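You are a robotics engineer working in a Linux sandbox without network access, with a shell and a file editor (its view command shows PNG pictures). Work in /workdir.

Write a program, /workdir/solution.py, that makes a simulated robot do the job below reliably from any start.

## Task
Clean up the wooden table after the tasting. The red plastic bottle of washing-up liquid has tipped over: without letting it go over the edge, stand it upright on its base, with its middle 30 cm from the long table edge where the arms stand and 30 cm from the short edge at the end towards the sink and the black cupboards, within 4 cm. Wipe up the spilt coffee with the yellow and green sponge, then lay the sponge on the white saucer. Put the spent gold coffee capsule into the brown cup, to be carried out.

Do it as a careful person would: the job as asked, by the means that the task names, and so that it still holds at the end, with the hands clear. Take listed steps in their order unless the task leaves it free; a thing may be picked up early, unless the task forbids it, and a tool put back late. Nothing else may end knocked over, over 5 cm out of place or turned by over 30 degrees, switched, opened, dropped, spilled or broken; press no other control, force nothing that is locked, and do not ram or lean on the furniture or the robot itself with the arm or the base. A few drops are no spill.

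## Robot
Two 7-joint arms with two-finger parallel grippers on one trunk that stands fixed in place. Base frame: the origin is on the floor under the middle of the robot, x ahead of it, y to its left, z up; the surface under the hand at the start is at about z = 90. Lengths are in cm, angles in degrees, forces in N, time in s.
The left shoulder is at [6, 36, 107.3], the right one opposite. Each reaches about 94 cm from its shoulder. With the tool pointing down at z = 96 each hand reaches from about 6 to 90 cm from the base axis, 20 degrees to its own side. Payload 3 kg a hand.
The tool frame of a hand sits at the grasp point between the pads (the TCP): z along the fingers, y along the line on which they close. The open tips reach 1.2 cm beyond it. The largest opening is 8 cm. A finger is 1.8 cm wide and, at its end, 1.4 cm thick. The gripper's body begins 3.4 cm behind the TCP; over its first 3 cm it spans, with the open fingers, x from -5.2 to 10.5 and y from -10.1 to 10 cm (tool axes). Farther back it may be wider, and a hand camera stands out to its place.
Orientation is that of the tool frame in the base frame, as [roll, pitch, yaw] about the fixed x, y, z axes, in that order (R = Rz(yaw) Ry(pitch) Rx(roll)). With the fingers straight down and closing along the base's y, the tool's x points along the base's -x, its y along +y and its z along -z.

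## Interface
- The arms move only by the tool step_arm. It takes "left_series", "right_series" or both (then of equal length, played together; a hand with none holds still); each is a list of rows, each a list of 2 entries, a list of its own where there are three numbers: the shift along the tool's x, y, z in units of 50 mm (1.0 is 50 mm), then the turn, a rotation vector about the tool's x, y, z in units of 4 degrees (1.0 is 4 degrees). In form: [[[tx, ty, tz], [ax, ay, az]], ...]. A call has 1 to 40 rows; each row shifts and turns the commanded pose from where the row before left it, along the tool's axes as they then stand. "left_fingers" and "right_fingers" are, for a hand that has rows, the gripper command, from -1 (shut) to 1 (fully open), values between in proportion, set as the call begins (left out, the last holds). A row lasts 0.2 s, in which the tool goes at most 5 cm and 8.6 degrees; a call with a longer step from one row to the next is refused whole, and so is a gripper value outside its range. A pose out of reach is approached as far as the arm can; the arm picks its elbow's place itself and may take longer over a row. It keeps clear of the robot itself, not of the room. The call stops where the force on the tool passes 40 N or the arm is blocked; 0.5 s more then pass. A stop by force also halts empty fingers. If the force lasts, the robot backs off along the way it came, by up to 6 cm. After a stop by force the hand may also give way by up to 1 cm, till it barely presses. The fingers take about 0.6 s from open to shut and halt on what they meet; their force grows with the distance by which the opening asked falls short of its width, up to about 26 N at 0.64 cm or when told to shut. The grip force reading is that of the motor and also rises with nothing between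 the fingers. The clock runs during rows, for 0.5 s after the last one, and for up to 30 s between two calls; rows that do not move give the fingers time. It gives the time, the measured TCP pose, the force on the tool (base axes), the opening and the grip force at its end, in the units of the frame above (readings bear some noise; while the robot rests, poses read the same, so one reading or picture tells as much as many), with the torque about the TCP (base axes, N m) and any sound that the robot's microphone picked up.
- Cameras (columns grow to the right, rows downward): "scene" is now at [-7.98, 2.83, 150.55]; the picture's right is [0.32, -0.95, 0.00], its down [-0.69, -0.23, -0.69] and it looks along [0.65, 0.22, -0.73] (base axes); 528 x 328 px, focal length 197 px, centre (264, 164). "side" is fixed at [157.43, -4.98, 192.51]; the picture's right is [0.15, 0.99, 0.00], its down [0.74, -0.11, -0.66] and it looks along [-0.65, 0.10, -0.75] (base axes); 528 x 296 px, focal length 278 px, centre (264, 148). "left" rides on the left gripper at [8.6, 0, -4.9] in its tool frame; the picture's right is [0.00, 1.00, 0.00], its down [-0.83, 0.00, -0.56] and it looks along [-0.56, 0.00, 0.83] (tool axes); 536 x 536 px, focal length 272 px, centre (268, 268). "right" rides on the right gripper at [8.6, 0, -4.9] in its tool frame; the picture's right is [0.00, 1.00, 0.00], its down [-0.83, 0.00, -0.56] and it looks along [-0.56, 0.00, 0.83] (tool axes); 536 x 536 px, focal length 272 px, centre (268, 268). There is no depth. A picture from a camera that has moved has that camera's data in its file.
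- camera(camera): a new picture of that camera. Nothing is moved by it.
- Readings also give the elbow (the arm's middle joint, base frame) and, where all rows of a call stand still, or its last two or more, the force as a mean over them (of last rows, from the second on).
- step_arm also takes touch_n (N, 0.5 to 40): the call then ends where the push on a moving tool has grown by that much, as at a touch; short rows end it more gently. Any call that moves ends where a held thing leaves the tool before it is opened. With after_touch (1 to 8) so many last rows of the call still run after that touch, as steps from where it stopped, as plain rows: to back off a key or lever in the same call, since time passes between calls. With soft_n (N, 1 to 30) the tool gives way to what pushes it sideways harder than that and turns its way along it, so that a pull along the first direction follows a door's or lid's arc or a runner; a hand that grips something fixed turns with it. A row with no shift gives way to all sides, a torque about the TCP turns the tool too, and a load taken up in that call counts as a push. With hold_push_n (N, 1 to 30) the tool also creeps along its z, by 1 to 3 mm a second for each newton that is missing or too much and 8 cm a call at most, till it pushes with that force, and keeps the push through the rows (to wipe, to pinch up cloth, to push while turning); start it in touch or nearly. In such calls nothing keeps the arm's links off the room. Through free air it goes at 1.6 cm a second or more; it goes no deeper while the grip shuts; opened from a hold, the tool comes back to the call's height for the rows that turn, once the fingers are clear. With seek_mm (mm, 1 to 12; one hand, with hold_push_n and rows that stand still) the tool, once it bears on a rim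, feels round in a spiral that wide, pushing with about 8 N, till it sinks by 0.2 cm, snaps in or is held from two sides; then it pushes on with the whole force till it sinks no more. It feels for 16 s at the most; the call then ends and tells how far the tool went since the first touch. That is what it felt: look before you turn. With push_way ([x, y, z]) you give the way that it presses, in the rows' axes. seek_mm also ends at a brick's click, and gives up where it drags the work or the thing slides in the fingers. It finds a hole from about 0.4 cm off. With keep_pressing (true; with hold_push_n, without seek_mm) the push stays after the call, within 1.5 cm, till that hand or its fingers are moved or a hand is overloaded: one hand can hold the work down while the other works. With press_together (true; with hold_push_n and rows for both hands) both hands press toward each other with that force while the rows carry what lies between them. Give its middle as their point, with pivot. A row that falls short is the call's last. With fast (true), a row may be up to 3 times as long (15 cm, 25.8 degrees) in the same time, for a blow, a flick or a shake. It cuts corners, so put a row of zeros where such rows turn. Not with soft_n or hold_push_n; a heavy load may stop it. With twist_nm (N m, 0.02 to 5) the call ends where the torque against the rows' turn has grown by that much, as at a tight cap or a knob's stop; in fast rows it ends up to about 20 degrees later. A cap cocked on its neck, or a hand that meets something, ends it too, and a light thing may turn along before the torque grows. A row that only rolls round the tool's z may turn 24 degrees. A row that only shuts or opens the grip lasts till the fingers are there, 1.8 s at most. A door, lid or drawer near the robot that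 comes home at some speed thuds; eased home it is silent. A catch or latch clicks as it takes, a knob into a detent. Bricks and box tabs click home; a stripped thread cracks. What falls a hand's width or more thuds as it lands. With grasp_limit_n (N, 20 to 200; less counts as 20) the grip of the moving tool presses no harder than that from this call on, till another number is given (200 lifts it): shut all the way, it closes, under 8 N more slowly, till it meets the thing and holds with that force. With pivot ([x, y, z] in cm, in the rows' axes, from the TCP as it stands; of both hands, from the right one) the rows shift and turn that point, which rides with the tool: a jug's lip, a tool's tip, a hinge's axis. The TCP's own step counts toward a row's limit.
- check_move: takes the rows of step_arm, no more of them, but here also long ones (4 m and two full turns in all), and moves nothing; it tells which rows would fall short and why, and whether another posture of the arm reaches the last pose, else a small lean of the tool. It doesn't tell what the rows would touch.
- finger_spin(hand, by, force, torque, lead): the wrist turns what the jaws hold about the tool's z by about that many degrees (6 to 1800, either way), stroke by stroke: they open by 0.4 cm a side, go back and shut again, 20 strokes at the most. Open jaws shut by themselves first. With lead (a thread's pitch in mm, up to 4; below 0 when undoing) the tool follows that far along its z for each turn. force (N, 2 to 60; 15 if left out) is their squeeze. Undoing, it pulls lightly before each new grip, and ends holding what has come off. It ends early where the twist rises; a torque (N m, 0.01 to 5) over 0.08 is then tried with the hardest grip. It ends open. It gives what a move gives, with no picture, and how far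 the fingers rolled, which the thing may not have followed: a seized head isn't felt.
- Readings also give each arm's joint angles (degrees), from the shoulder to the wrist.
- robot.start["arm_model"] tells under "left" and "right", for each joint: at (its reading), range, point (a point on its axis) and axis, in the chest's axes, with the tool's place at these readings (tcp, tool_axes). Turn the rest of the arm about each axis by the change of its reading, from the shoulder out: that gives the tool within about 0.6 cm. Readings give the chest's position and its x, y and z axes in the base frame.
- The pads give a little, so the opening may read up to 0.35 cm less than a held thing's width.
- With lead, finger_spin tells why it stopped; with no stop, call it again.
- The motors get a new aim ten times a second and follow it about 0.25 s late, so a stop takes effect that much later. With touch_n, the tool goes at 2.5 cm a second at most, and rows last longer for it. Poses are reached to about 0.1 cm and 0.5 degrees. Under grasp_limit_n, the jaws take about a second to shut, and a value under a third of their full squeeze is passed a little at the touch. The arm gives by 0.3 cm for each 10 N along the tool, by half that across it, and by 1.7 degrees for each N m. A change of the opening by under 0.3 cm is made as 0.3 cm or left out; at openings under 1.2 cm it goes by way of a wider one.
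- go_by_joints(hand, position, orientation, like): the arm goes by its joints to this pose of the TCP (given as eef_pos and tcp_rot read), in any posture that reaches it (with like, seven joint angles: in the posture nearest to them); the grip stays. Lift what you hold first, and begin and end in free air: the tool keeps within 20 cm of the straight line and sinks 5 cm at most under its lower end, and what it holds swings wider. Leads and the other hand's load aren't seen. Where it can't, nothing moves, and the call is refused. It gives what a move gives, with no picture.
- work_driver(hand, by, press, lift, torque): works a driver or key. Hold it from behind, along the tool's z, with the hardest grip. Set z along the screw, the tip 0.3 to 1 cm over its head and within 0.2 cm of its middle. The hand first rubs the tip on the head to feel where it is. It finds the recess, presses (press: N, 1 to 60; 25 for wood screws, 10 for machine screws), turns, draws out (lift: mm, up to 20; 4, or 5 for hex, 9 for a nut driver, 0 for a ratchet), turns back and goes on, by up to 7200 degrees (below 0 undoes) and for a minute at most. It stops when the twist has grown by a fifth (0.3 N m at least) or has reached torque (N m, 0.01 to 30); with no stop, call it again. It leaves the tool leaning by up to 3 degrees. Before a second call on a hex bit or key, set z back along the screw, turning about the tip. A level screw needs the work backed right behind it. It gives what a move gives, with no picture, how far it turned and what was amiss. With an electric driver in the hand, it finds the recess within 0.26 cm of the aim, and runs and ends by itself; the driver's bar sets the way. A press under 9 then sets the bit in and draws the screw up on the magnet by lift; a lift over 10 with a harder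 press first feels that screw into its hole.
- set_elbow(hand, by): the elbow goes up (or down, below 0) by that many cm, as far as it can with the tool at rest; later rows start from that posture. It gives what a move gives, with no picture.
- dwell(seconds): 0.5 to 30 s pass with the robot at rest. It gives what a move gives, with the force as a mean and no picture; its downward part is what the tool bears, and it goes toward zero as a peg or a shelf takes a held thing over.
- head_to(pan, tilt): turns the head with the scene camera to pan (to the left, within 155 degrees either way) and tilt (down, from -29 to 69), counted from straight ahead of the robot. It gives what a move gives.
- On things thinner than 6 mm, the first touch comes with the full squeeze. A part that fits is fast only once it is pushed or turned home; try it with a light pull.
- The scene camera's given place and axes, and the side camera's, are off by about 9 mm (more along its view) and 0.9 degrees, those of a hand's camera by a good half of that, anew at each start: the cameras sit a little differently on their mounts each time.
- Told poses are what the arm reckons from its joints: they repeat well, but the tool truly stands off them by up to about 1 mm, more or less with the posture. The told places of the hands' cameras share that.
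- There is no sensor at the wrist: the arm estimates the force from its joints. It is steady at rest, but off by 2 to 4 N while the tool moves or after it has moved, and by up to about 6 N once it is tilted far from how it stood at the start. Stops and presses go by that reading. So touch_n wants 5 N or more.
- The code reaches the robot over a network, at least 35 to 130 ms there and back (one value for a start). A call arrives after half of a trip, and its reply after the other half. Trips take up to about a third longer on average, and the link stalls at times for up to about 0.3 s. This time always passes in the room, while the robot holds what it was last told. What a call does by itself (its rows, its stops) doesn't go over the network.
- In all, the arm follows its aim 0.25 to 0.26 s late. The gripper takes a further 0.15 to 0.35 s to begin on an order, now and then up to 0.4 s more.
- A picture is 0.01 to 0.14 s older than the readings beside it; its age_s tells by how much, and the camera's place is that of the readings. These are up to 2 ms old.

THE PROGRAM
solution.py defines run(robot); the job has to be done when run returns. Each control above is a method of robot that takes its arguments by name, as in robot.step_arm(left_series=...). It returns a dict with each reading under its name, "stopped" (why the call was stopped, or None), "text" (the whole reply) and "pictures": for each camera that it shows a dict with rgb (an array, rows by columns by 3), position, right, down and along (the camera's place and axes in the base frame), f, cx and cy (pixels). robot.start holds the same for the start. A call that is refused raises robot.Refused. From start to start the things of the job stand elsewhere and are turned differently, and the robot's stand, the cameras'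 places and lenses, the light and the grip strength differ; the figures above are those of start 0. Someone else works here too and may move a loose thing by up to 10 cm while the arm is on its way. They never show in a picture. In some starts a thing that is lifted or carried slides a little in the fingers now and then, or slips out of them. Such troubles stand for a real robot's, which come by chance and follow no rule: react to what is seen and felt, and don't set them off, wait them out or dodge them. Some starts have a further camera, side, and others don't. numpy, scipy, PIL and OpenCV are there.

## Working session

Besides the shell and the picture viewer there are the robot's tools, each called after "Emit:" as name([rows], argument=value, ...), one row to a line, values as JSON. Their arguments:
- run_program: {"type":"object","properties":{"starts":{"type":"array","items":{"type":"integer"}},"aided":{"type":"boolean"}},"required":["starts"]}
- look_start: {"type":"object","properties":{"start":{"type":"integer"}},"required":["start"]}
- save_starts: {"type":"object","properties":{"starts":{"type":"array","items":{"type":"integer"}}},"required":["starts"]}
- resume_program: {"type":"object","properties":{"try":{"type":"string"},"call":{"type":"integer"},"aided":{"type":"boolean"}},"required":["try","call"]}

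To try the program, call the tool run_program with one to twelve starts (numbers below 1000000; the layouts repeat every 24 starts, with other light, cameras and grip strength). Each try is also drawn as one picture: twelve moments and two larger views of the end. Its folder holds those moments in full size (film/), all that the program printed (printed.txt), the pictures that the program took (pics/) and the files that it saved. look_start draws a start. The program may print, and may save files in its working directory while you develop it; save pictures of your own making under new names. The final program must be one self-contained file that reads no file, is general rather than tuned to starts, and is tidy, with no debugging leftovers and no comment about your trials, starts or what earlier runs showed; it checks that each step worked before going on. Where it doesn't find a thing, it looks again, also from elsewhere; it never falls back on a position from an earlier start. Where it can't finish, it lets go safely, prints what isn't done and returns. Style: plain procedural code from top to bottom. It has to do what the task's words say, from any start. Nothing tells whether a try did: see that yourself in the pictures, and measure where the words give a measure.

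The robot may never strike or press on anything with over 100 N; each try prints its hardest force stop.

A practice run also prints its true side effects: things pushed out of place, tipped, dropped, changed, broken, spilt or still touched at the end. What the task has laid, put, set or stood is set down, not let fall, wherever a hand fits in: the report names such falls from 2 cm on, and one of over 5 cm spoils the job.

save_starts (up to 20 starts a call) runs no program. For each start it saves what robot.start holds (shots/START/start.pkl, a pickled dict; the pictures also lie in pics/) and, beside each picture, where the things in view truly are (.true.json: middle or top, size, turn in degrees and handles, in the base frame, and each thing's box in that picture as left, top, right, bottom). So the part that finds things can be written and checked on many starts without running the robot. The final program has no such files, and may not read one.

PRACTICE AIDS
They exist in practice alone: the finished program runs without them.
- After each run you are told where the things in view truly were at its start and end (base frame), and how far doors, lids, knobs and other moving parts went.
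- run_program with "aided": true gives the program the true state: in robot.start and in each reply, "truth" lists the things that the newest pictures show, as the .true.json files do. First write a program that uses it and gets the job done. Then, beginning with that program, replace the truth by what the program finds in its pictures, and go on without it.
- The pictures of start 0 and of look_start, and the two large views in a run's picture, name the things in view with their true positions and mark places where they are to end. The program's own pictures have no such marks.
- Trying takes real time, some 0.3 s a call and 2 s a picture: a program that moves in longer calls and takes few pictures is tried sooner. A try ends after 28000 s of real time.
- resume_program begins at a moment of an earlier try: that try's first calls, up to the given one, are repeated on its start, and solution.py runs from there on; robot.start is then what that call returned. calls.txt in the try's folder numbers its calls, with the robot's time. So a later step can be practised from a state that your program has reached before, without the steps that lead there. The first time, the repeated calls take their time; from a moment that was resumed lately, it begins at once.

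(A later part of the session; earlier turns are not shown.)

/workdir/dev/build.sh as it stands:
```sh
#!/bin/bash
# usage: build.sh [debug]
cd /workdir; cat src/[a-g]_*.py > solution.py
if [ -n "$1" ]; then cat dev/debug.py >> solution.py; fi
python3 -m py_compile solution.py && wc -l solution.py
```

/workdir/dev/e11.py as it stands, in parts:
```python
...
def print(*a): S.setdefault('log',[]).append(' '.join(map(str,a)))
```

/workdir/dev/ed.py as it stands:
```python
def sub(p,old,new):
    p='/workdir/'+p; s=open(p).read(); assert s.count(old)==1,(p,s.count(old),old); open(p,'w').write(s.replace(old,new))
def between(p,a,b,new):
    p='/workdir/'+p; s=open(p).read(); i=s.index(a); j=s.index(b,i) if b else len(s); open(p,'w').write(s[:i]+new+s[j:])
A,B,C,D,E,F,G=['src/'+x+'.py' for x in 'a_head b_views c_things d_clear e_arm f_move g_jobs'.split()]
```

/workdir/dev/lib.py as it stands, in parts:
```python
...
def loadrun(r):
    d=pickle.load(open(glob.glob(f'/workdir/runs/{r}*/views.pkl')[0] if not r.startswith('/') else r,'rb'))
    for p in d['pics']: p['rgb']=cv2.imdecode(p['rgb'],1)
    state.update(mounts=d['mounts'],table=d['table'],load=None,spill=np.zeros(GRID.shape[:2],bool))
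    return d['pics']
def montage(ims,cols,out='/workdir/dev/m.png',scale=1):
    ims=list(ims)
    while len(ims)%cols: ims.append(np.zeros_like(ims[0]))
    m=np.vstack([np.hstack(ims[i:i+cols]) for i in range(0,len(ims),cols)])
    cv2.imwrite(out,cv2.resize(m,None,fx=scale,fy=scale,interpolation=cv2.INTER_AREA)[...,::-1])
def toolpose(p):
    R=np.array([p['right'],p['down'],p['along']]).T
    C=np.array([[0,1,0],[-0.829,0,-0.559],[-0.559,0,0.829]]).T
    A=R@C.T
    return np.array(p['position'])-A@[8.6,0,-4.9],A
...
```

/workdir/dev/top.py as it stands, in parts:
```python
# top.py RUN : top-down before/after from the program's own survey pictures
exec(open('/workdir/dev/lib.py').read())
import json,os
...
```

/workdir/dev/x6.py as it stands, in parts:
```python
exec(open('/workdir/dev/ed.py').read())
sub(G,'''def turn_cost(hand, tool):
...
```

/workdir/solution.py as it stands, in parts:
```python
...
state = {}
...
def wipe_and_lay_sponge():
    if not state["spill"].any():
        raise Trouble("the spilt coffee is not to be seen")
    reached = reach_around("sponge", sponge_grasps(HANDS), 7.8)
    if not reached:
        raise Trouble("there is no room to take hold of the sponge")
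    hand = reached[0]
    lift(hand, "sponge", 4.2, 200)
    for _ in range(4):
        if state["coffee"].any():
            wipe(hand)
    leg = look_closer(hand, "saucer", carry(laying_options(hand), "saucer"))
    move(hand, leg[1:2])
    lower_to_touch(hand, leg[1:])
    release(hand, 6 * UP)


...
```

Emit:
run_program(starts=[0], aided=true)

```text
start 0: the program crashed; ended at 260 s after 96 calls; force stops 1, the hardest at 40 N; side effects: sponge is still touched; picture: runs/041_start0/film.png
truly, at the start (base frame, cm): washing-up liquid middle [49.9, 13.1, 92.5], turned -91.0 degrees; tasting table top [70.0, 22.5, 90.0], turned -90.0 degrees; sponge middle [29.1, 53.3, 91.6]; saucer middle [77.1, 35.9, 91.0], turned -175.0 degrees; coffee capsule middle [63.7, 10.3, 91.3], turned 37.0 degrees; coffee cup middle [98.1, 22.7, 92.9], turned 102.0 degrees; kitchen scale tare button middle [51.4, 57.5, 91.9], slid to -0.0 (shut 0.0, open 0.2); kitchen scale middle [60.0, 63.0, 90.9], turned -90.0 degrees; tamper middle [35.9, 13.0, 94.1], turned -90.0 degrees
truly, at the end (base frame, cm): washing-up liquid middle [49.9, 13.1, 92.5], turned -91.0 degrees; tasting table top [70.0, 22.5, 90.0], turned -90.0 degrees; sponge middle [29.0, 53.1, 93.8]; saucer middle [77.1, 35.9, 91.0], turned -175.0 degrees; coffee capsule middle [63.7, 10.3, 91.3], turned 37.0 degrees; coffee cup middle [98.1, 22.7, 92.9], turned 102.0 degrees; kitchen scale tare button middle [51.4, 57.5, 91.9], slid to -0.0 (shut 0.0, open 0.2); kitchen scale middle [60.0, 63.0, 90.9], turned -90.0 degrees; tamper middle [35.9, 13.0, 94.1], turned -90.0 degrees
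truly, parts that move: kitchen scale tare button slides from 0 (shut) to 2 (open) mm: -0 at the start, -0 to -0 on the way, -0 at the end
Looking again: the wiping was stopped (stopped in row 17 (left hand): the force on the tool passed its limit at 40 N (the readings are from after the stop); the commanded pose is now the measured one).
clock 260 calls 96
Traceback (most recent call last):
  File "solution.py", line 1555, in run
    _run(robot)
    ~~~~^^^^^^^
  File "solution.py", line 1477, in run
    STEPS[step][2]()
    ~~~~~~~~~~~~~~^^
  File "solution.py", line 1565, in exper
    wipe(hand)
    ~~~~^^^^^^
  File "solution.py", line 1525, in g
    r = f(*a, **k)
  File "solution.py", line 1301, in wipe
    leg = carry(wiping_options(hand))
                ~~~~~~~~~~~~~~^^^^^^
  File "solution.py", line 1283, in wiping_options
    (near, right, z), (far, left, _) = cells.min(0), cells.max(0)
                                       ~~~~~~~~~^^^
ValueError: zero-size array to reduction operation minimum which has no identity
```

```bash
cd /workdir && bash dev/build.sh; grep "^\['" runs/041_start0/log.txt; python3 - <<'EOF'
exec(open('/workdir/dev/lib.py').read())
P=loadrun('041'); ims=[]
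for i,j in enumerate(P):
    p,R=toolpose(j)
    if abs(p[2]-99)<0.6:
        im=j['rgb'][40:300,110:430].copy(); cv2.putText(im,'%d call %d'%(i,j['call']),(5,20),0,0.6,(255,255,255),2); ims.append(im)
montage(ims,5,scale=0.9)
EOF
```

```text
1485 solution.py
```

View /workdir/dev/m.png

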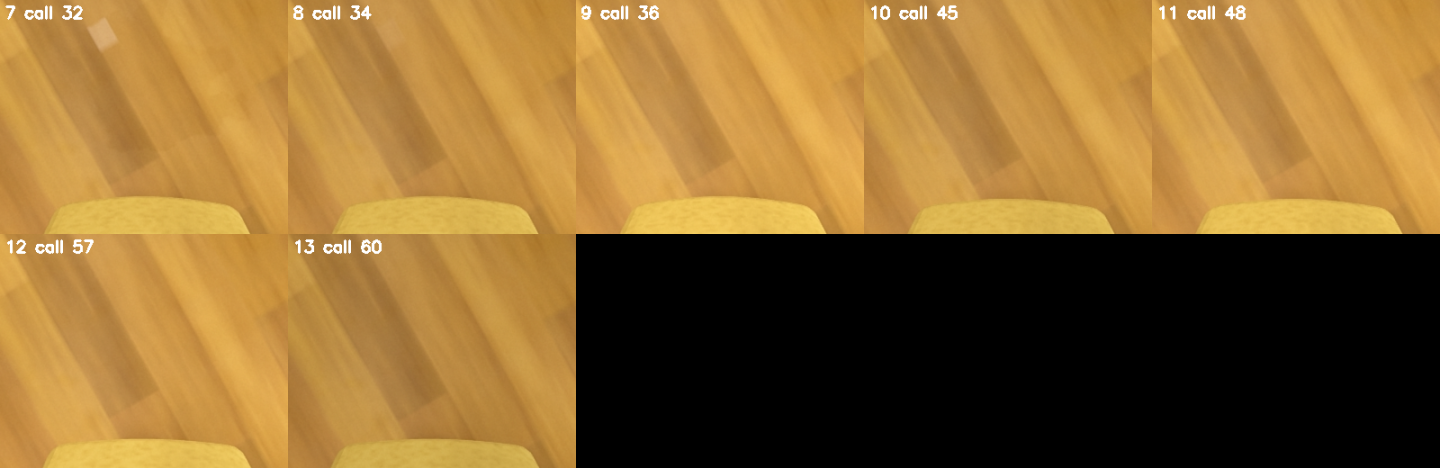

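```bash
cd /workdir && grep -E '^[0-9]+ t' runs/041_start0/log.txt | sed -n '14,62p' | grep -v dwel | cut -c1-200
```

```text
22 t49 step series=5 fingers=0.05 grasp=200 l [28.9 53.1 92.2] p90 h-145 w4.3 g7.1 F[-1.   0.9 -0.5]  
23 t51 step series=4 l [28.8 53.1 94.5] p90 h-145 w4.3 g6.5 F[-0.9  0.7 -1.7]  
25 t56 step series=22 l [40.5 25.2 94.6] p90 h-150 w4.3 g6.2 F[-1.3  1.6 -0.9]  
26 t59 step series=11 touch=6 l [40.5 25.2 92. ] p90 h-150 w4.3 g7.0 F[-0.4  1.9  2.3] STOP in row 10 (left hand): touch 
27 t68 step series=40 hold_=6 l [40.6 35.8 91.5] p90 h-149 w4.3 g7.6 F[ 2.2 -2.6  6.2]  
28 t69 step series=5 hold_=6 l [37.8 40.8 91.5] p90 h-149 w4.4 g7.8 F[ 2.2 -3.3  6.4]  
29 t70 step series=3 l [37.6 41.  93.6] p90 h-150 w4.3 g6.5 F[-0.1  1.3 -0.5]  
31 t76 step series=22 l [45.5 44.2 99. ] p58 h-120 w4.3 g6.5 F[-2.   1.6 -0.9]  
38 t123 step series=22 l [40.4 25.2 94.7] p90 h-150 w4.3 g6.5 F[-0.3  1.  -1.3]  
39 t126 step series=11 touch=6 l [40.6 25.2 91.8] p90 h-150 w4.3 g6.8 F[-0.9  1.9  1.7] STOP in row 10 (left hand): touch 
40 t134 step series=40 hold_=6 l [40.5 36.  91.4] p90 h-150 w4.3 g6.9 F[ 0.5 -1.4  5. ]  
41 t136 step series=5 hold_=6 l [37.6 40.9 91.4] p90 h-150 w4.3 g7.4 F[ 1.2 -2.6  5.7]  
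42 t137 step series=3 l [37.4 41.  93.4] p90 h-150 w4.3 g7.0 F[-0.4  1.9 -1.5]  
44 t143 step series=22 l [45.6 44.3 99. ] p58 h-120 w4.3 g6.9 F[-1.8  2.7 -0.9]  
47 t148 step series=22 l [45.6 44.3 99. ] p58 h-120 w4.3 g6.7 F[-1.9  1.3 -0.8]  
50 t154 step series=22 l [40.4 25.2 94.6] p90 h-150 w4.3 g6.6 F[-1.   1.3 -0.7]  
51 t157 step series=11 touch=6 l [40.5 25.2 91.6] p90 h-150 w4.3 g6.8 F[-0.4  1.1  1.7] STOP in row 11 (left hand): touch 
52 t165 step series=40 hold_=6 l [40.7 35.9 91.3] p90 h-150 w4.3 g6.9 F[ 1.8 -2.2  7.7]  
53 t167 step series=5 hold_=6 l [37.6 41.  91.3] p90 h-150 w4.3 g6.5 F[ 0.4 -1.1  5.4]  
54 t168 step series=3 l [37.6 41.1 93.3] p90 h-150 w4.3 g6.2 F[-2.6  1.2 -1.7]  
56 t174 step series=22 l [45.6 44.4 99. ] p58 h-120 w4.3 g6.3 F[-1.   1.8 -0.9]  
59 t179 step series=22 l [45.5 44.1 99. ] p58 h-120 w4.3 g6.4 F[-0.9  2.4 -1.3]  
62 t185 step series=22 l [40.4 25.1 94.5] p90 h-150 w4.3 g6.7 F[-0.3  1.5 -1.2]  
63 t188 step series=11 touch=6 l [40.5 25.2 91.5] p90 h-150 w4.3 g6.3 F[-1.2  0.9  1.9] STOP in row 11 (left hand): touch 
64 t190 step series=40 hold_=6 l [38.  29.6 91.4] p90 h-150 w4.3 g6.2 F[0.  1.9 3.1] STOP in row 6 (left hand): the held thing left the tool 
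65 t194 step series=40 hold_=6 l [37.2 36.4 91.3] p90 h-150 w4.3 g6.7 F[-1.8  2.3  2.2] STOP in row 17 (left hand): the force on the tool passed its limit at 40 N (the readings are from after the stop
66 t195 step series=3 l [37.2 36.4 93.5] p90 h-150 w4.4 g6.0 F[-0.5  0.1 -2.8]  
68 t200 step series=22 l [28.9 53.1 94.6] p90 h-146 w4.4 g6.5 F[-1.3  0.9 -0.3]  
69 t203 step series=12 touch=6 l [28.9 53.1 91.4] p90 h-146 w4.4 g6.6 F[-0.5  0.3  1.9] STOP in row 11 (left hand): touch 
70 t205 step series=5 fingers=0.79 grasp=200 l [28.9 53.1 91.3] p90 h-146 w7.1 g0.2 F[ 0.1  0.2 -1. ]  
71 t208 step series=10 l [ 28.9  53.  100.3] p90 h-146 w7.1 g0.0 F[-0.6  1.1 -0.7]  
72 t213 step series=21 l [ 28.7  53.1 128. ] p90 h-145 w7.1 g0.1 F[-0.3  1.4 -1.8]  
73 t215 step series=5 fingers=1.0 grasp=200 l [ 28.8  53.1 128. ] p90 h-145 w8.0 g0.1 F[-0.2  0.9 -1.9]  
74 t221 go_b  l [ 28.  62. 128.] p80 h50 w8.0 g0.1 F[-1.4  0.8 -0.6]  
75 t222 go_b  l [ 33.1  55.3 134. ] p72 h36 w8.0 g0.1 F[-0.6  1.5 -1.7]  
77 t223 go_b  l [ 51.   55.2 134. ] p56 h23 w8.0 g0.1 F[0.  2.2 0. ]  
79 t226 go_b  l [ 74.4  55.3 134. ] p56 h16 w8.0 g0.0 F[-0.5  0.9 -2. ]  
81 t228 go_b  l [ 27.9  62.  128. ] p80 h50 w8.0 g0.2 F[-1.   0.8 -1.8]  
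82 t232 go_b  r [ 33.  -10.8 134. ] p72 h43 w8.0 g0.0 F[-0.6 -0.9 -1.2]  
84 t233 go_b  r [ 51.  -10.8 134. ] p56 h29 w8.0 g0.2 F[-1.5 -0.4 -0.4]  
86 t235 go_b  r [ 72.3 -10.7 134. ] p56 h21 w8.0 g0.1 F[-1.2 -0.7 -1. ]  
88 t238 go_b  r [ 28. -62. 128.] p80 h-50 w8.0 g0.0 F[-0.5  0.4 -0.3]  
89 t244 go_b  l [ 29.2  53.3 128. ] p90 h-146 w8.0 g0.1 F[-0.6  1.2  0. ]  
91 t249 step series=22 l [ 29.2  53.2 101.2] p90 h-146 w8.0 g0.1 F[ 0.   0.6 -0.9]  
93 t251 step series=5 fingers=0.95 grasp=200 l [ 29.2  53.2 101.2] p90 h-146 w8.0 g0.1 F[-0.1  0.6 -1. ]  
94 t256 step series=20 touch=7 l [28.9 53.  92.3] p90 h-145 w8.0 g0.0 F[ 0.1  1.9 -0.8]  
95 t258 step series=5 fingers=0.05 grasp=200 l [28.9 53.  92.3] p90 h-145 w4.4 g5.7 F[0.2 2.  0. ]  
```

```bash
cd /workdir && python3 - <<'EOF'
import glob,re
out=[]
for f in sorted(glob.glob('runs/02[346]_*/log.txt')):
    L=[l for l in open(f) if re.match(r'\d+ t',l)]
    z=lambda l: float(re.search(r'[lr] \[([^\]]*)\]',l)[1].split()[2])
    o=[]
    for i,l in enumerate(L):
        if 'hold_=' in l and 'hold_=' not in L[i-1]:
            j=i
            while 'hold_=' in L[j]: j+=1
            o.append('%.1f>%.1f p%s'%(z(L[i-1]),min(z(x) for x in L[i:j]),re.search(r' p(\d+)',l)[1])+('S' if any('STOP' in x for x in L[i:j]) else ''))
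    out.append(f.split('/')[1].split('start')[1]+':'+','.join(o))
print(' | '.join(out))
EOF
```

```text
0:92.0>91.6 p90 | 12:92.1>91.6 p90 | 14:92.1>91.8 p90 | 17:92.1>91.8 p90 | 19:92.1>91.7 p89 | 3:92.2>91.7 p90 | 12:92.2>91.7 p89 | 14:92.2>91.8 p90 | 53:92.0>91.6 p90 | 54:92.1>91.9 p90 | 55: | 56:92.2>91.7 p90 | 57:92.1>91.7 p90 | 58:92.2>91.6 p90 | 59:92.2>91.8 p91 | 61:92.2>91.7 p90 | 63:92.1>91.6 p90 | 64:91.9>91.7 p90 | 55:92.1>91.5 p90 | 58:92.2>91.6 p90 | 66:92.1>91.6 p90 | 68:92.2>91.8 p90 | 69:92.2>91.7 p90 | 70:92.0>91.8 p90 | 71:92.0>91.7 p90 | 73:92.1>91.8 p90 | 74:92.2>91.9 p90 | 76:92.1>91.7 p90 | 79:92.2>91.8 p90 | 83:92.2>91.7 p90
```

```bash
cd /workdir && cat > dev/e1.py <<'EOF'
exec(open('/workdir/dev/ed.py').read())
sub(G,'''    for _ in range(4):
        if state["coffee"].any():
''','''    for _ in range(2):  # pressing works the sponge up between the fingers, so any more wiping needs a fresh grip
        if state["coffee"].any():
''')
EOF
python3 dev/e1.py; bash dev/build.sh; tail -5 solution.py; cp solution.py dev/solution_042.py
```

```text
1485 solution.py
            variant += 1
        clear_away()
        take_stock(survey_views(variant) or state["views"], 1.5 if variant < 4 else 0)
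    undone = [wrong for wrong, done, _ in STEPS if not done()]
    print("Not done: " + "; ".join(undone) + "." if undone else "All done.")
```

Emit:
run_program(starts=[132,133,134,135,136,137,138,139,140,141,142,143])

```text
start 132: the program ran to its end; ended at 276 s after 130 calls; force stops 0; side effects: saucer was pushed out of place; picture: runs/042_start132/film.png
truly, at the start (base frame, cm): washing-up liquid middle [47.9, 11.0, 92.5], turned -86.0 degrees; tasting table top [70.0, 12.4, 90.0], turned -90.0 degrees; sponge middle [34.0, 67.0, 91.6]; saucer middle [57.6, 8.5, 92.1], turned -117.0 degrees; coffee capsule middle [71.4, 43.9, 91.3], turned -136.0 degrees; coffee cup middle [96.5, 26.2, 92.9], turned -20.0 degrees; kitchen scale tare button middle [47.4, 54.7, 91.9], slid to -0.0 (shut 0.0, open 0.2); kitchen scale middle [56.0, 60.2, 90.9], turned -90.0 degrees; tamper middle [32.0, 10.2, 94.1], turned -90.0 degrees
truly, at the end (base frame, cm): washing-up liquid middle [49.9, -17.7, 101.2], turned -11.0 degrees; tasting table top [70.0, 12.4, 90.0], turned -90.0 degrees; sponge middle [58.1, 8.0, 92.7]; saucer middle [58.2, 8.2, 91.0], turned -118.0 degrees; coffee capsule middle [97.5, 25.9, 92.0], turned -125.0 degrees; coffee cup middle [96.5, 26.2, 92.9], turned -20.0 degrees; kitchen scale tare button middle [47.4, 54.7, 91.9], slid to -0.0 (shut 0.0, open 0.2)
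truly, parts that move: kitchen scale tare button slides from 0 (shut) to 2 (open) mm: -0 at the start, -0 to -0 on the way, -0 at the end
All done.

start 133: the program ran to its end; ended at 280 s after 130 calls; force stops 0; side effects: none; picture: runs/042_start133/film.png
truly, at the start (base frame, cm): washing-up liquid middle [49.1, 3.1, 92.5], turned -91.0 degrees; tasting table top [70.0, 12.4, 90.0], turned -90.0 degrees; sponge middle [28.7, 24.1, 91.6]; saucer middle [60.0, 12.3, 91.0], turned -55.0 degrees; coffee capsule middle [70.0, -2.4, 91.3], turned 42.0 degrees; coffee cup middle [83.5, 19.1, 92.9], turned 10.0 degrees; tamper middle [35.1, 3.0, 94.1], turned -90.0 degrees; kitchen scale tare button middle [50.6, 47.5, 91.9], slid to -0.0 (shut 0.0, open 0.2)
truly, at the end (base frame, cm): washing-up liquid middle [49.7, -17.8, 101.2], turned -10.0 degrees; tasting table top [70.0, 12.4, 90.0], turned -90.0 degrees; sponge middle [60.0, 12.4, 92.7]; saucer middle [60.0, 12.3, 91.0], turned -55.0 degrees; coffee capsule middle [84.9, 19.4, 92.0], turned 61.0 degrees; coffee cup middle [83.5, 19.1, 92.9], turned 10.0 degrees; kitchen scale tare button middle [50.6, 47.5, 91.9], slid to -0.0 (shut 0.0, open 0.2)
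truly, parts that move: kitchen scale tare button slides from 0 (shut) to 2 (open) mm: -0 at the start, -0 to -0 on the way, -0 at the end
All done.

start 134: the program ran to its end; ended at 333 s after 157 calls; force stops 0; side effects: saucer was pushed out of place; picture: runs/042_start134/film.png
truly, at the start (base frame, cm): washing-up liquid middle [53.6, -9.1, 92.5], turned -96.0 degrees; tasting table top [70.0, 2.4, 90.0], turned -90.0 degrees; sponge middle [45.3, 27.1, 91.6]; saucer middle [55.7, -3.2, 93.6], turned 138.0 degrees; coffee capsule middle [83.1, -0.2, 91.3], turned -146.0 degrees; coffee cup middle [95.5, 10.9, 92.9], turned -165.0 degrees; kitchen scale tare button middle [54.2, 37.5, 91.9], slid to -0.0 (shut 0.0, open 0.2); kitchen scale middle [62.8, 43.0, 90.9], turned -90.0 degrees; tamper middle [38.8, -7.0, 94.1], turned -90.0 degrees
truly, at the end (base frame, cm): washing-up liquid middle [49.9, -28.2, 101.2], turned -19.0 degrees; tasting table top [70.0, 2.4, 90.0], turned -90.0 degrees; sponge middle [56.6, -4.0, 93.6]; saucer middle [56.3, -4.2, 91.0], turned 146.0 degrees; coffee capsule middle [94.4, 10.5, 92.0], turned -156.0 degrees; coffee cup middle [95.4, 10.9, 92.9], turned -164.0 degrees
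truly, parts that move: kitchen scale tare button slides from 0 (shut) to 2 (open) mm: -0 at the start, -0 to -0 on the way, -0 at the end
All done.

start 135: the program ran to its end; ended at 269 s after 132 calls; force stops 0; side effects: none; picture: runs/042_start135/film.png
truly, at the start (base frame, cm): washing-up liquid middle [45.9, -10.3, 92.5], turned -91.0 degrees; tasting table top [70.0, -7.5, 90.0], turned -90.0 degrees; sponge middle [32.9, 21.1, 91.6]; saucer middle [58.7, 4.1, 91.0], turned -115.0 degrees; coffee capsule middle [79.1, -4.1, 91.3], turned -154.0 degrees; coffee cup middle [92.7, -2.4, 92.9], turned 27.0 degrees; kitchen scale tare button middle [47.4, 34.1, 91.9], slid to -0.0 (shut 0.0, open 0.2)
truly, at the end (base frame, cm): washing-up liquid middle [49.9, -38.1, 101.2], turned -35.0 degrees; tasting table top [70.0, -7.5, 90.0], turned -90.0 degrees; sponge middle [58.6, 3.8, 92.7]; saucer middle [58.7, 4.1, 91.0], turned -115.0 degrees; coffee capsule middle [93.9, -1.6, 92.0], turned -166.0 degrees; coffee cup middle [92.7, -2.4, 92.9], turned 27.0 degrees
truly, parts that move: kitchen scale tare button slides from 0 (shut) to 2 (open) mm: -0 at the start, -0 to -0 on the way, -0 at the end
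All done.

start 136: the program ran to its end; ended at 264 s after 128 calls; force stops 0; side effects: none; picture: runs/042_start136/film.png
truly, at the start (base frame, cm): washing-up liquid middle [55.9, -3.7, 92.5], turned -91.0 degrees; tasting table top [80.0, 2.5, 90.0], turned -90.0 degrees; sponge middle [36.5, 23.7, 91.6]; saucer middle [69.2, 24.7, 91.0], turned 122.0 degrees; coffee capsule middle [58.1, 10.3, 91.3], turned -12.0 degrees; coffee cup middle [91.5, 7.3, 92.9], turned -102.0 degrees; tamper middle [41.9, -3.8, 94.1], turned -90.0 degrees; kitchen scale tare button middle [57.4, 40.7, 91.9], slid to -0.0 (shut 0.0, open 0.2); kitchen scale middle [66.0, 46.2, 90.9], turned -90.0 degrees
truly, at the end (base frame, cm): washing-up liquid middle [59.8, -27.3, 101.2], turned -24.0 degrees; tasting table top [80.0, 2.5, 90.0], turned -90.0 degrees; sponge middle [69.2, 24.5, 92.7]; saucer middle [69.2, 24.7, 91.0], turned 122.0 degrees; coffee capsule middle [90.8, 5.8, 92.0], turned -27.0 degrees; coffee cup middle [91.5, 7.3, 92.9], turned -102.0 degrees
truly, parts that move: kitchen scale tare button slides from 0 (shut) to 2 (open) mm: -0 at the start, -0 to -0 on the way, -0 at the end
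All done.

start 137: the program ran to its end; ended at 280 s after 129 calls; force stops 0; side effects: none; picture: runs/042_start137/film.png
truly, at the start (base frame, cm): washing-up liquid middle [46.6, -1.7, 93.5], turned -90.0 degrees; tasting table top [70.0, 2.4, 90.0], turned -90.0 degrees; sponge middle [30.9, 53.1, 91.6]; saucer middle [52.5, -1.9, 91.7], turned -153.0 degrees; coffee capsule middle [76.7, 13.9, 91.3], turned -147.0 degrees; coffee cup middle [94.5, 7.9, 92.9], turned 132.0 degrees; tamper middle [32.0, -1.7, 94.1], turned -90.0 degrees
truly, at the end (base frame, cm): washing-up liquid middle [49.6, -28.5, 101.2], turned -22.0 degrees; tasting table top [70.0, 2.4, 90.0], turned -90.0 degrees; sponge middle [52.6, -2.2, 92.7]; saucer middle [52.8, -1.9, 91.0], turned -153.0 degrees; coffee capsule middle [93.2, 9.0, 92.0], turned -147.0 degrees; coffee cup middle [94.5, 7.9, 92.9], turned 132.0 degrees
truly, parts that move: kitchen scale tare button slides from 0 (shut) to 2 (open) mm: -0 at the start, -0 to -0 on the way, -0 at the end
All done.

start 138: the program ran to its end; ended at 266 s after 129 calls; force stops 0; side effects: none; picture: runs/042_start138/film.png
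truly, at the start (base frame, cm): washing-up liquid middle [56.3, -36.9, 92.5], turned -91.0 degrees; tasting table top [70.0, -27.5, 90.0], turned -90.0 degrees; sponge middle [29.7, -4.5, 91.6]; saucer middle [63.0, -18.6, 91.0], turned -3.0 degrees; coffee capsule middle [89.2, -11.6, 91.3], turned -138.0 degrees; coffee cup middle [99.1, -28.8, 92.9], turned -94.0 degrees; tamper middle [42.3, -37.0, 94.1], turned -90.0 degrees; kitchen scale tare button middle [57.8, 7.5, 91.9], slid to -0.0 (shut 0.0, open 0.2); kitchen scale middle [66.4, 13.0, 90.9], turned -90.0 degrees
truly, at the end (base frame, cm): washing-up liquid middle [50.4, -57.5, 101.2], turned -61.0 degrees; tasting table top [70.0, -27.5, 90.0], turned -90.0 degrees; sponge middle [63.0, -18.6, 92.7]; saucer middle [63.0, -18.6, 91.0], turned -3.0 degrees; coffee capsule middle [99.8, -30.3, 92.0], turned 139.0 degrees; coffee cup middle [99.1, -28.8, 92.9], turned -94.0 degrees
truly, parts that move: kitchen scale tare button slides from 0 (shut) to 2 (open) mm: -0 at the start, -0 to -0 on the way, -0 at the end
All done.

start 139: the program ran to its end; ended at 364 s after 175 calls; force stops 0; side effects: saucer was pushed out of place; picture: runs/042_start139/film.png
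truly, at the start (base frame, cm): washing-up liquid middle [46.6, 2.9, 92.5], turned -108.0 degrees; tasting table top [70.0, 7.4, 90.0], turned -90.0 degrees; sponge middle [34.1, 30.9, 91.6]; saucer middle [55.2, 5.7, 93.5], turned -44.0 degrees; coffee capsule middle [51.0, 30.1, 91.3], turned 27.0 degrees; coffee cup middle [94.8, 24.4, 92.9], turned 10.0 degrees; coffee bag middle [89.2, -8.1, 99.2], turned -109.0 degrees; tamper middle [32.0, 4.4, 94.1], turned -90.0 degrees; kitchen scale tare button middle [47.4, 48.9, 91.9], slid to -0.0 (shut 0.0, open 0.2)
truly, at the end (base frame, cm): washing-up liquid middle [49.5, -23.3, 101.2], turned -16.0 degrees; tasting table top [70.0, 7.4, 90.0], turned -90.0 degrees; sponge middle [56.7, 4.6, 93.6]; saucer middle [56.6, 4.7, 91.0], turned -28.0 degrees; coffee capsule middle [96.3, 25.0, 92.0], turned 67.0 degrees; coffee cup middle [94.8, 24.4, 92.9], turned 10.0 degrees; kitchen scale tare button middle [47.4, 48.9, 91.9], slid to -0.0 (shut 0.0, open 0.2)
truly, parts that move: kitchen scale tare button slides from 0 (shut) to 2 (open) mm: -0 at the start, -0 to -0 on the way, -0 at the end
Looking again: the bottle is no longer where it was.
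All done.

start 140: the program ran to its end; ended at 272 s after 129 calls; force stops 0; side effects: none; picture: runs/042_start140/film.png
truly, at the start (base frame, cm): washing-up liquid middle [55.3, -6.9, 92.5], turned -91.0 degrees; tasting table top [70.0, 2.5, 90.0], turned -90.0 degrees; sponge middle [34.6, 40.4, 91.6]; saucer middle [52.7, 25.4, 91.0], turned -90.0 degrees; coffee capsule middle [60.1, -1.9, 91.3], turned -13.0 degrees; coffee cup middle [94.3, 14.9, 92.9], turned 100.0 degrees; kitchen scale tare button middle [56.8, 37.5, 91.9], slid to -0.0 (shut 0.0, open 0.2); kitchen scale middle [65.4, 43.0, 90.9], turned -90.0 degrees; tamper middle [41.3, -7.0, 94.1], turned -90.0 degrees; server lid middle [88.3, 33.3, 101.7], turned -86.0 degrees; coffee server middle [88.2, 34.4, 96.0], turned -86.0 degrees
truly, at the end (base frame, cm): washing-up liquid middle [49.8, -27.8, 101.2], turned -22.0 degrees; tasting table top [70.0, 2.5, 90.0], turned -90.0 degrees; sponge middle [52.7, 25.1, 92.7]; saucer middle [52.7, 25.4, 91.0], turned -90.0 degrees; coffee capsule middle [94.3, 16.3, 92.0], turned 53.0 degrees; coffee cup middle [94.3, 14.9, 92.9], turned 100.0 degrees
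truly, parts that move: kitchen scale tare button slides from 0 (shut) to 2 (open) mm: -0 at the start, -0 to -0 on the way, -0 at the end
All done.

start 141: the program ran to its end; ended at 318 s after 157 calls; force stops 0; side effects: none; picture: runs/042_start141/film.png
truly, at the start (base frame, cm): washing-up liquid middle [59.4, 3.1, 92.5], turned -91.0 degrees; tasting table top [75.0, 12.4, 90.0], turned -90.0 degrees; sponge middle [36.4, 36.6, 91.6]; saucer middle [66.3, 20.1, 91.0], turned -22.0 degrees; coffee capsule middle [76.7, 4.7, 91.3], turned -26.0 degrees; coffee cup middle [95.2, 26.9, 92.9], turned 179.0 degrees; tamper middle [45.4, 3.0, 94.1], turned -90.0 degrees; kitchen scale tare button middle [60.9, 47.5, 91.9], slid to -0.0 (shut 0.0, open 0.2)
truly, at the end (base frame, cm): washing-up liquid middle [54.7, -17.7, 101.2], turned -12.0 degrees; tasting table top [75.0, 12.4, 90.0], turned -90.0 degrees; sponge middle [66.7, 20.1, 92.7]; saucer middle [66.3, 20.1, 91.0], turned -22.0 degrees; coffee capsule middle [94.0, 26.7, 92.0], turned 31.0 degrees; coffee cup middle [95.2, 26.9, 92.9], turned 180.0 degrees
truly, parts that move: kitchen scale tare button slides from 0 (shut) to 2 (open) mm: -0 at the start, -0 to -0 on the way, -0 at the end
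Looking again: the capsule is not in the hand.
All done.

start 142: the program ran to its end; ended at 268 s after 128 calls; force stops 0; side effects: none; picture: runs/042_start142/film.png
truly, at the start (base frame, cm): washing-up liquid middle [55.9, -6.9, 92.5], turned -91.0 degrees; tasting table top [70.0, 2.5, 90.0], turned -90.0 degrees; sponge middle [44.2, 52.4, 91.6]; saucer middle [55.9, 11.7, 91.0], turned -28.0 degrees; coffee capsule middle [74.5, -12.4, 91.3], turned 116.0 degrees; coffee cup middle [92.3, 10.1, 92.9], turned 6.0 degrees; tamper middle [41.9, -7.0, 94.1], turned -90.0 degrees; kitchen scale tare button middle [57.4, 37.5, 91.9], slid to -0.0 (shut 0.0, open 0.2); server lid middle [88.3, 33.3, 101.7], turned -86.0 degrees; kitchen scale middle [66.0, 43.0, 90.9], turned -90.0 degrees
truly, at the end (base frame, cm): washing-up liquid middle [49.7, -29.0, 101.2], turned -25.0 degrees; tasting table top [70.0, 2.5, 90.0], turned -90.0 degrees; sponge middle [56.3, 11.3, 92.7]; saucer middle [56.1, 11.6, 91.0], turned -28.0 degrees; coffee capsule middle [93.0, 10.2, 92.0], turned 135.0 degrees; coffee cup middle [92.3, 10.1, 92.9], turned 5.0 degrees
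truly, parts that move: kitchen scale tare button slides from 0 (shut) to 2 (open) mm: -0 at the start, -0 to -0 on the way, -0 at the end
All done.

start 143: the program ran to its end; ended at 272 s after 129 calls; force stops 0; side effects: none; picture: runs/042_start143/film.png
truly, at the start (base frame, cm): washing-up liquid middle [50.0, 13.1, 92.5], turned -91.0 degrees; tasting table top [70.0, 22.4, 90.0], turned -90.0 degrees; sponge middle [35.3, 72.0, 91.6]; saucer middle [64.8, 43.6, 91.0], turned 170.0 degrees; coffee capsule middle [65.4, 14.2, 91.3], turned -23.0 degrees; coffee cup middle [100.3, 29.7, 92.9], turned 116.0 degrees; kitchen scale tare button middle [51.5, 57.5, 91.9], slid to -0.0 (shut 0.0, open 0.2); tamper middle [36.0, 13.0, 94.1], turned -90.0 degrees; kitchen scale middle [60.1, 63.0, 90.9], turned -90.0 degrees
truly, at the end (base frame, cm): washing-up liquid middle [49.7, -7.7, 101.2], turned 0.0 degrees; tasting table top [70.0, 22.4, 90.0], turned -90.0 degrees; sponge middle [64.9, 43.4, 92.7]; saucer middle [64.8, 43.6, 91.0], turned 170.0 degrees; coffee capsule middle [100.3, 31.3, 92.0], turned -14.0 degrees; coffee cup middle [100.3, 29.7, 92.9], turned 116.0 degrees; kitchen scale tare button middle [51.5, 57.5, 91.9], slid to -0.0 (shut 0.0, open 0.2)
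truly, parts that move: kitchen scale tare button slides from 0 (shut) to 2 (open) mm: -0 at the start, -0 to -0 on the way, -0 at the end
All done.
```

```bash
cd /workdir && python3 dev/top.py 042; for r in 012_start14 013_start19 014_start19 016_start12 017_start12; do echo "== $r"; tail -n 9 runs/$r/solution.py | cut -c1-170; echo "-- printed"; tail -n 3 runs/$r/printed.txt | cut -c1-260; done
```

```text
== 012_start14
def run(robot):
    robot.dwell(seconds=0.5)
-- printed
== 013_start19
def run(robot):
    robot.dwell(seconds=0.5)
-- printed
== 014_start19
def run(robot):
    robot.dwell(seconds=0.5)
-- printed
== 016_start12
    for x in t: S.setdefault('truth',{})[x['name']]=x
    return S['truth'].get(name)
LIMIT=5
def run(robot):
    S['robot']=robot; note(robot.start)
    for i in range(30):
        move('right',pose('right')[0]+[0,0,0.12],step=0.4)
        t=truth('saucer'); print(t)
        if t['tilt']<=LIMIT: break
-- printed
{'name': 'saucer', 'centre': [58.0, 8.3, 91.4], 'size': [15.0, 14.8, 2.0], 'yaw': -118.0, 'tilt': 7, 'foot_top_z': [89.4, 93.3]}
move right [46.21 10.86 93.91] err [-0.03 -0.04  0.01] rot 0.0 F [-0.5, -0.3, -3.1] T [-0.07, -0.11, -0.19] w 7.73 36.9 q [35.8, 21.1, 14.5, 111.2, -7.1, 48.7, -129.9] t 19.1 
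{'name': 'saucer', 'centre': [58.1, 8.2, 91.3], 'size': [15.0, 14.8, 2.0], 'yaw': -118.0, 'tilt': 5, 'foot_top_z': [89.5, 93.0]}
== 017_start12
    for x in t: S.setdefault('truth',{})[x['name']]=x
    return S['truth'].get(name)
LIMIT=3
def run(robot):
    S['robot']=robot; note(robot.start)
    for i in range(30):
        move('right',pose('right')[0]+[0,0,0.1],step=0.4)
        t=truth('saucer'); print(t)
        if t['tilt']<=LIMIT: break
-- printed
{'name': 'saucer', 'centre': [58.1, 8.2, 91.2], 'size': [15.0, 14.8, 2.0], 'yaw': -118.0, 'tilt': 4, 'foot_top_z': [89.7, 92.7]}
move right [46.16 10.84 94.09] err [ 0.05  0.   -0.04] rot 0.1 F [-0.4, 0.1, -3.3] T [-0.05, -0.11, -0.17] w 7.73 37.1 q [35.8, 21.0, 14.6, 111.1, -7.1, 48.9, -129.9] t 20.7 
{'name': 'saucer', 'centre': [58.1, 8.2, 91.2], 'size': [15.0, 14.8, 2.0], 'yaw': -118.0, 'tilt': 3, 'foot_top_z': [89.7, 92.6]}
```

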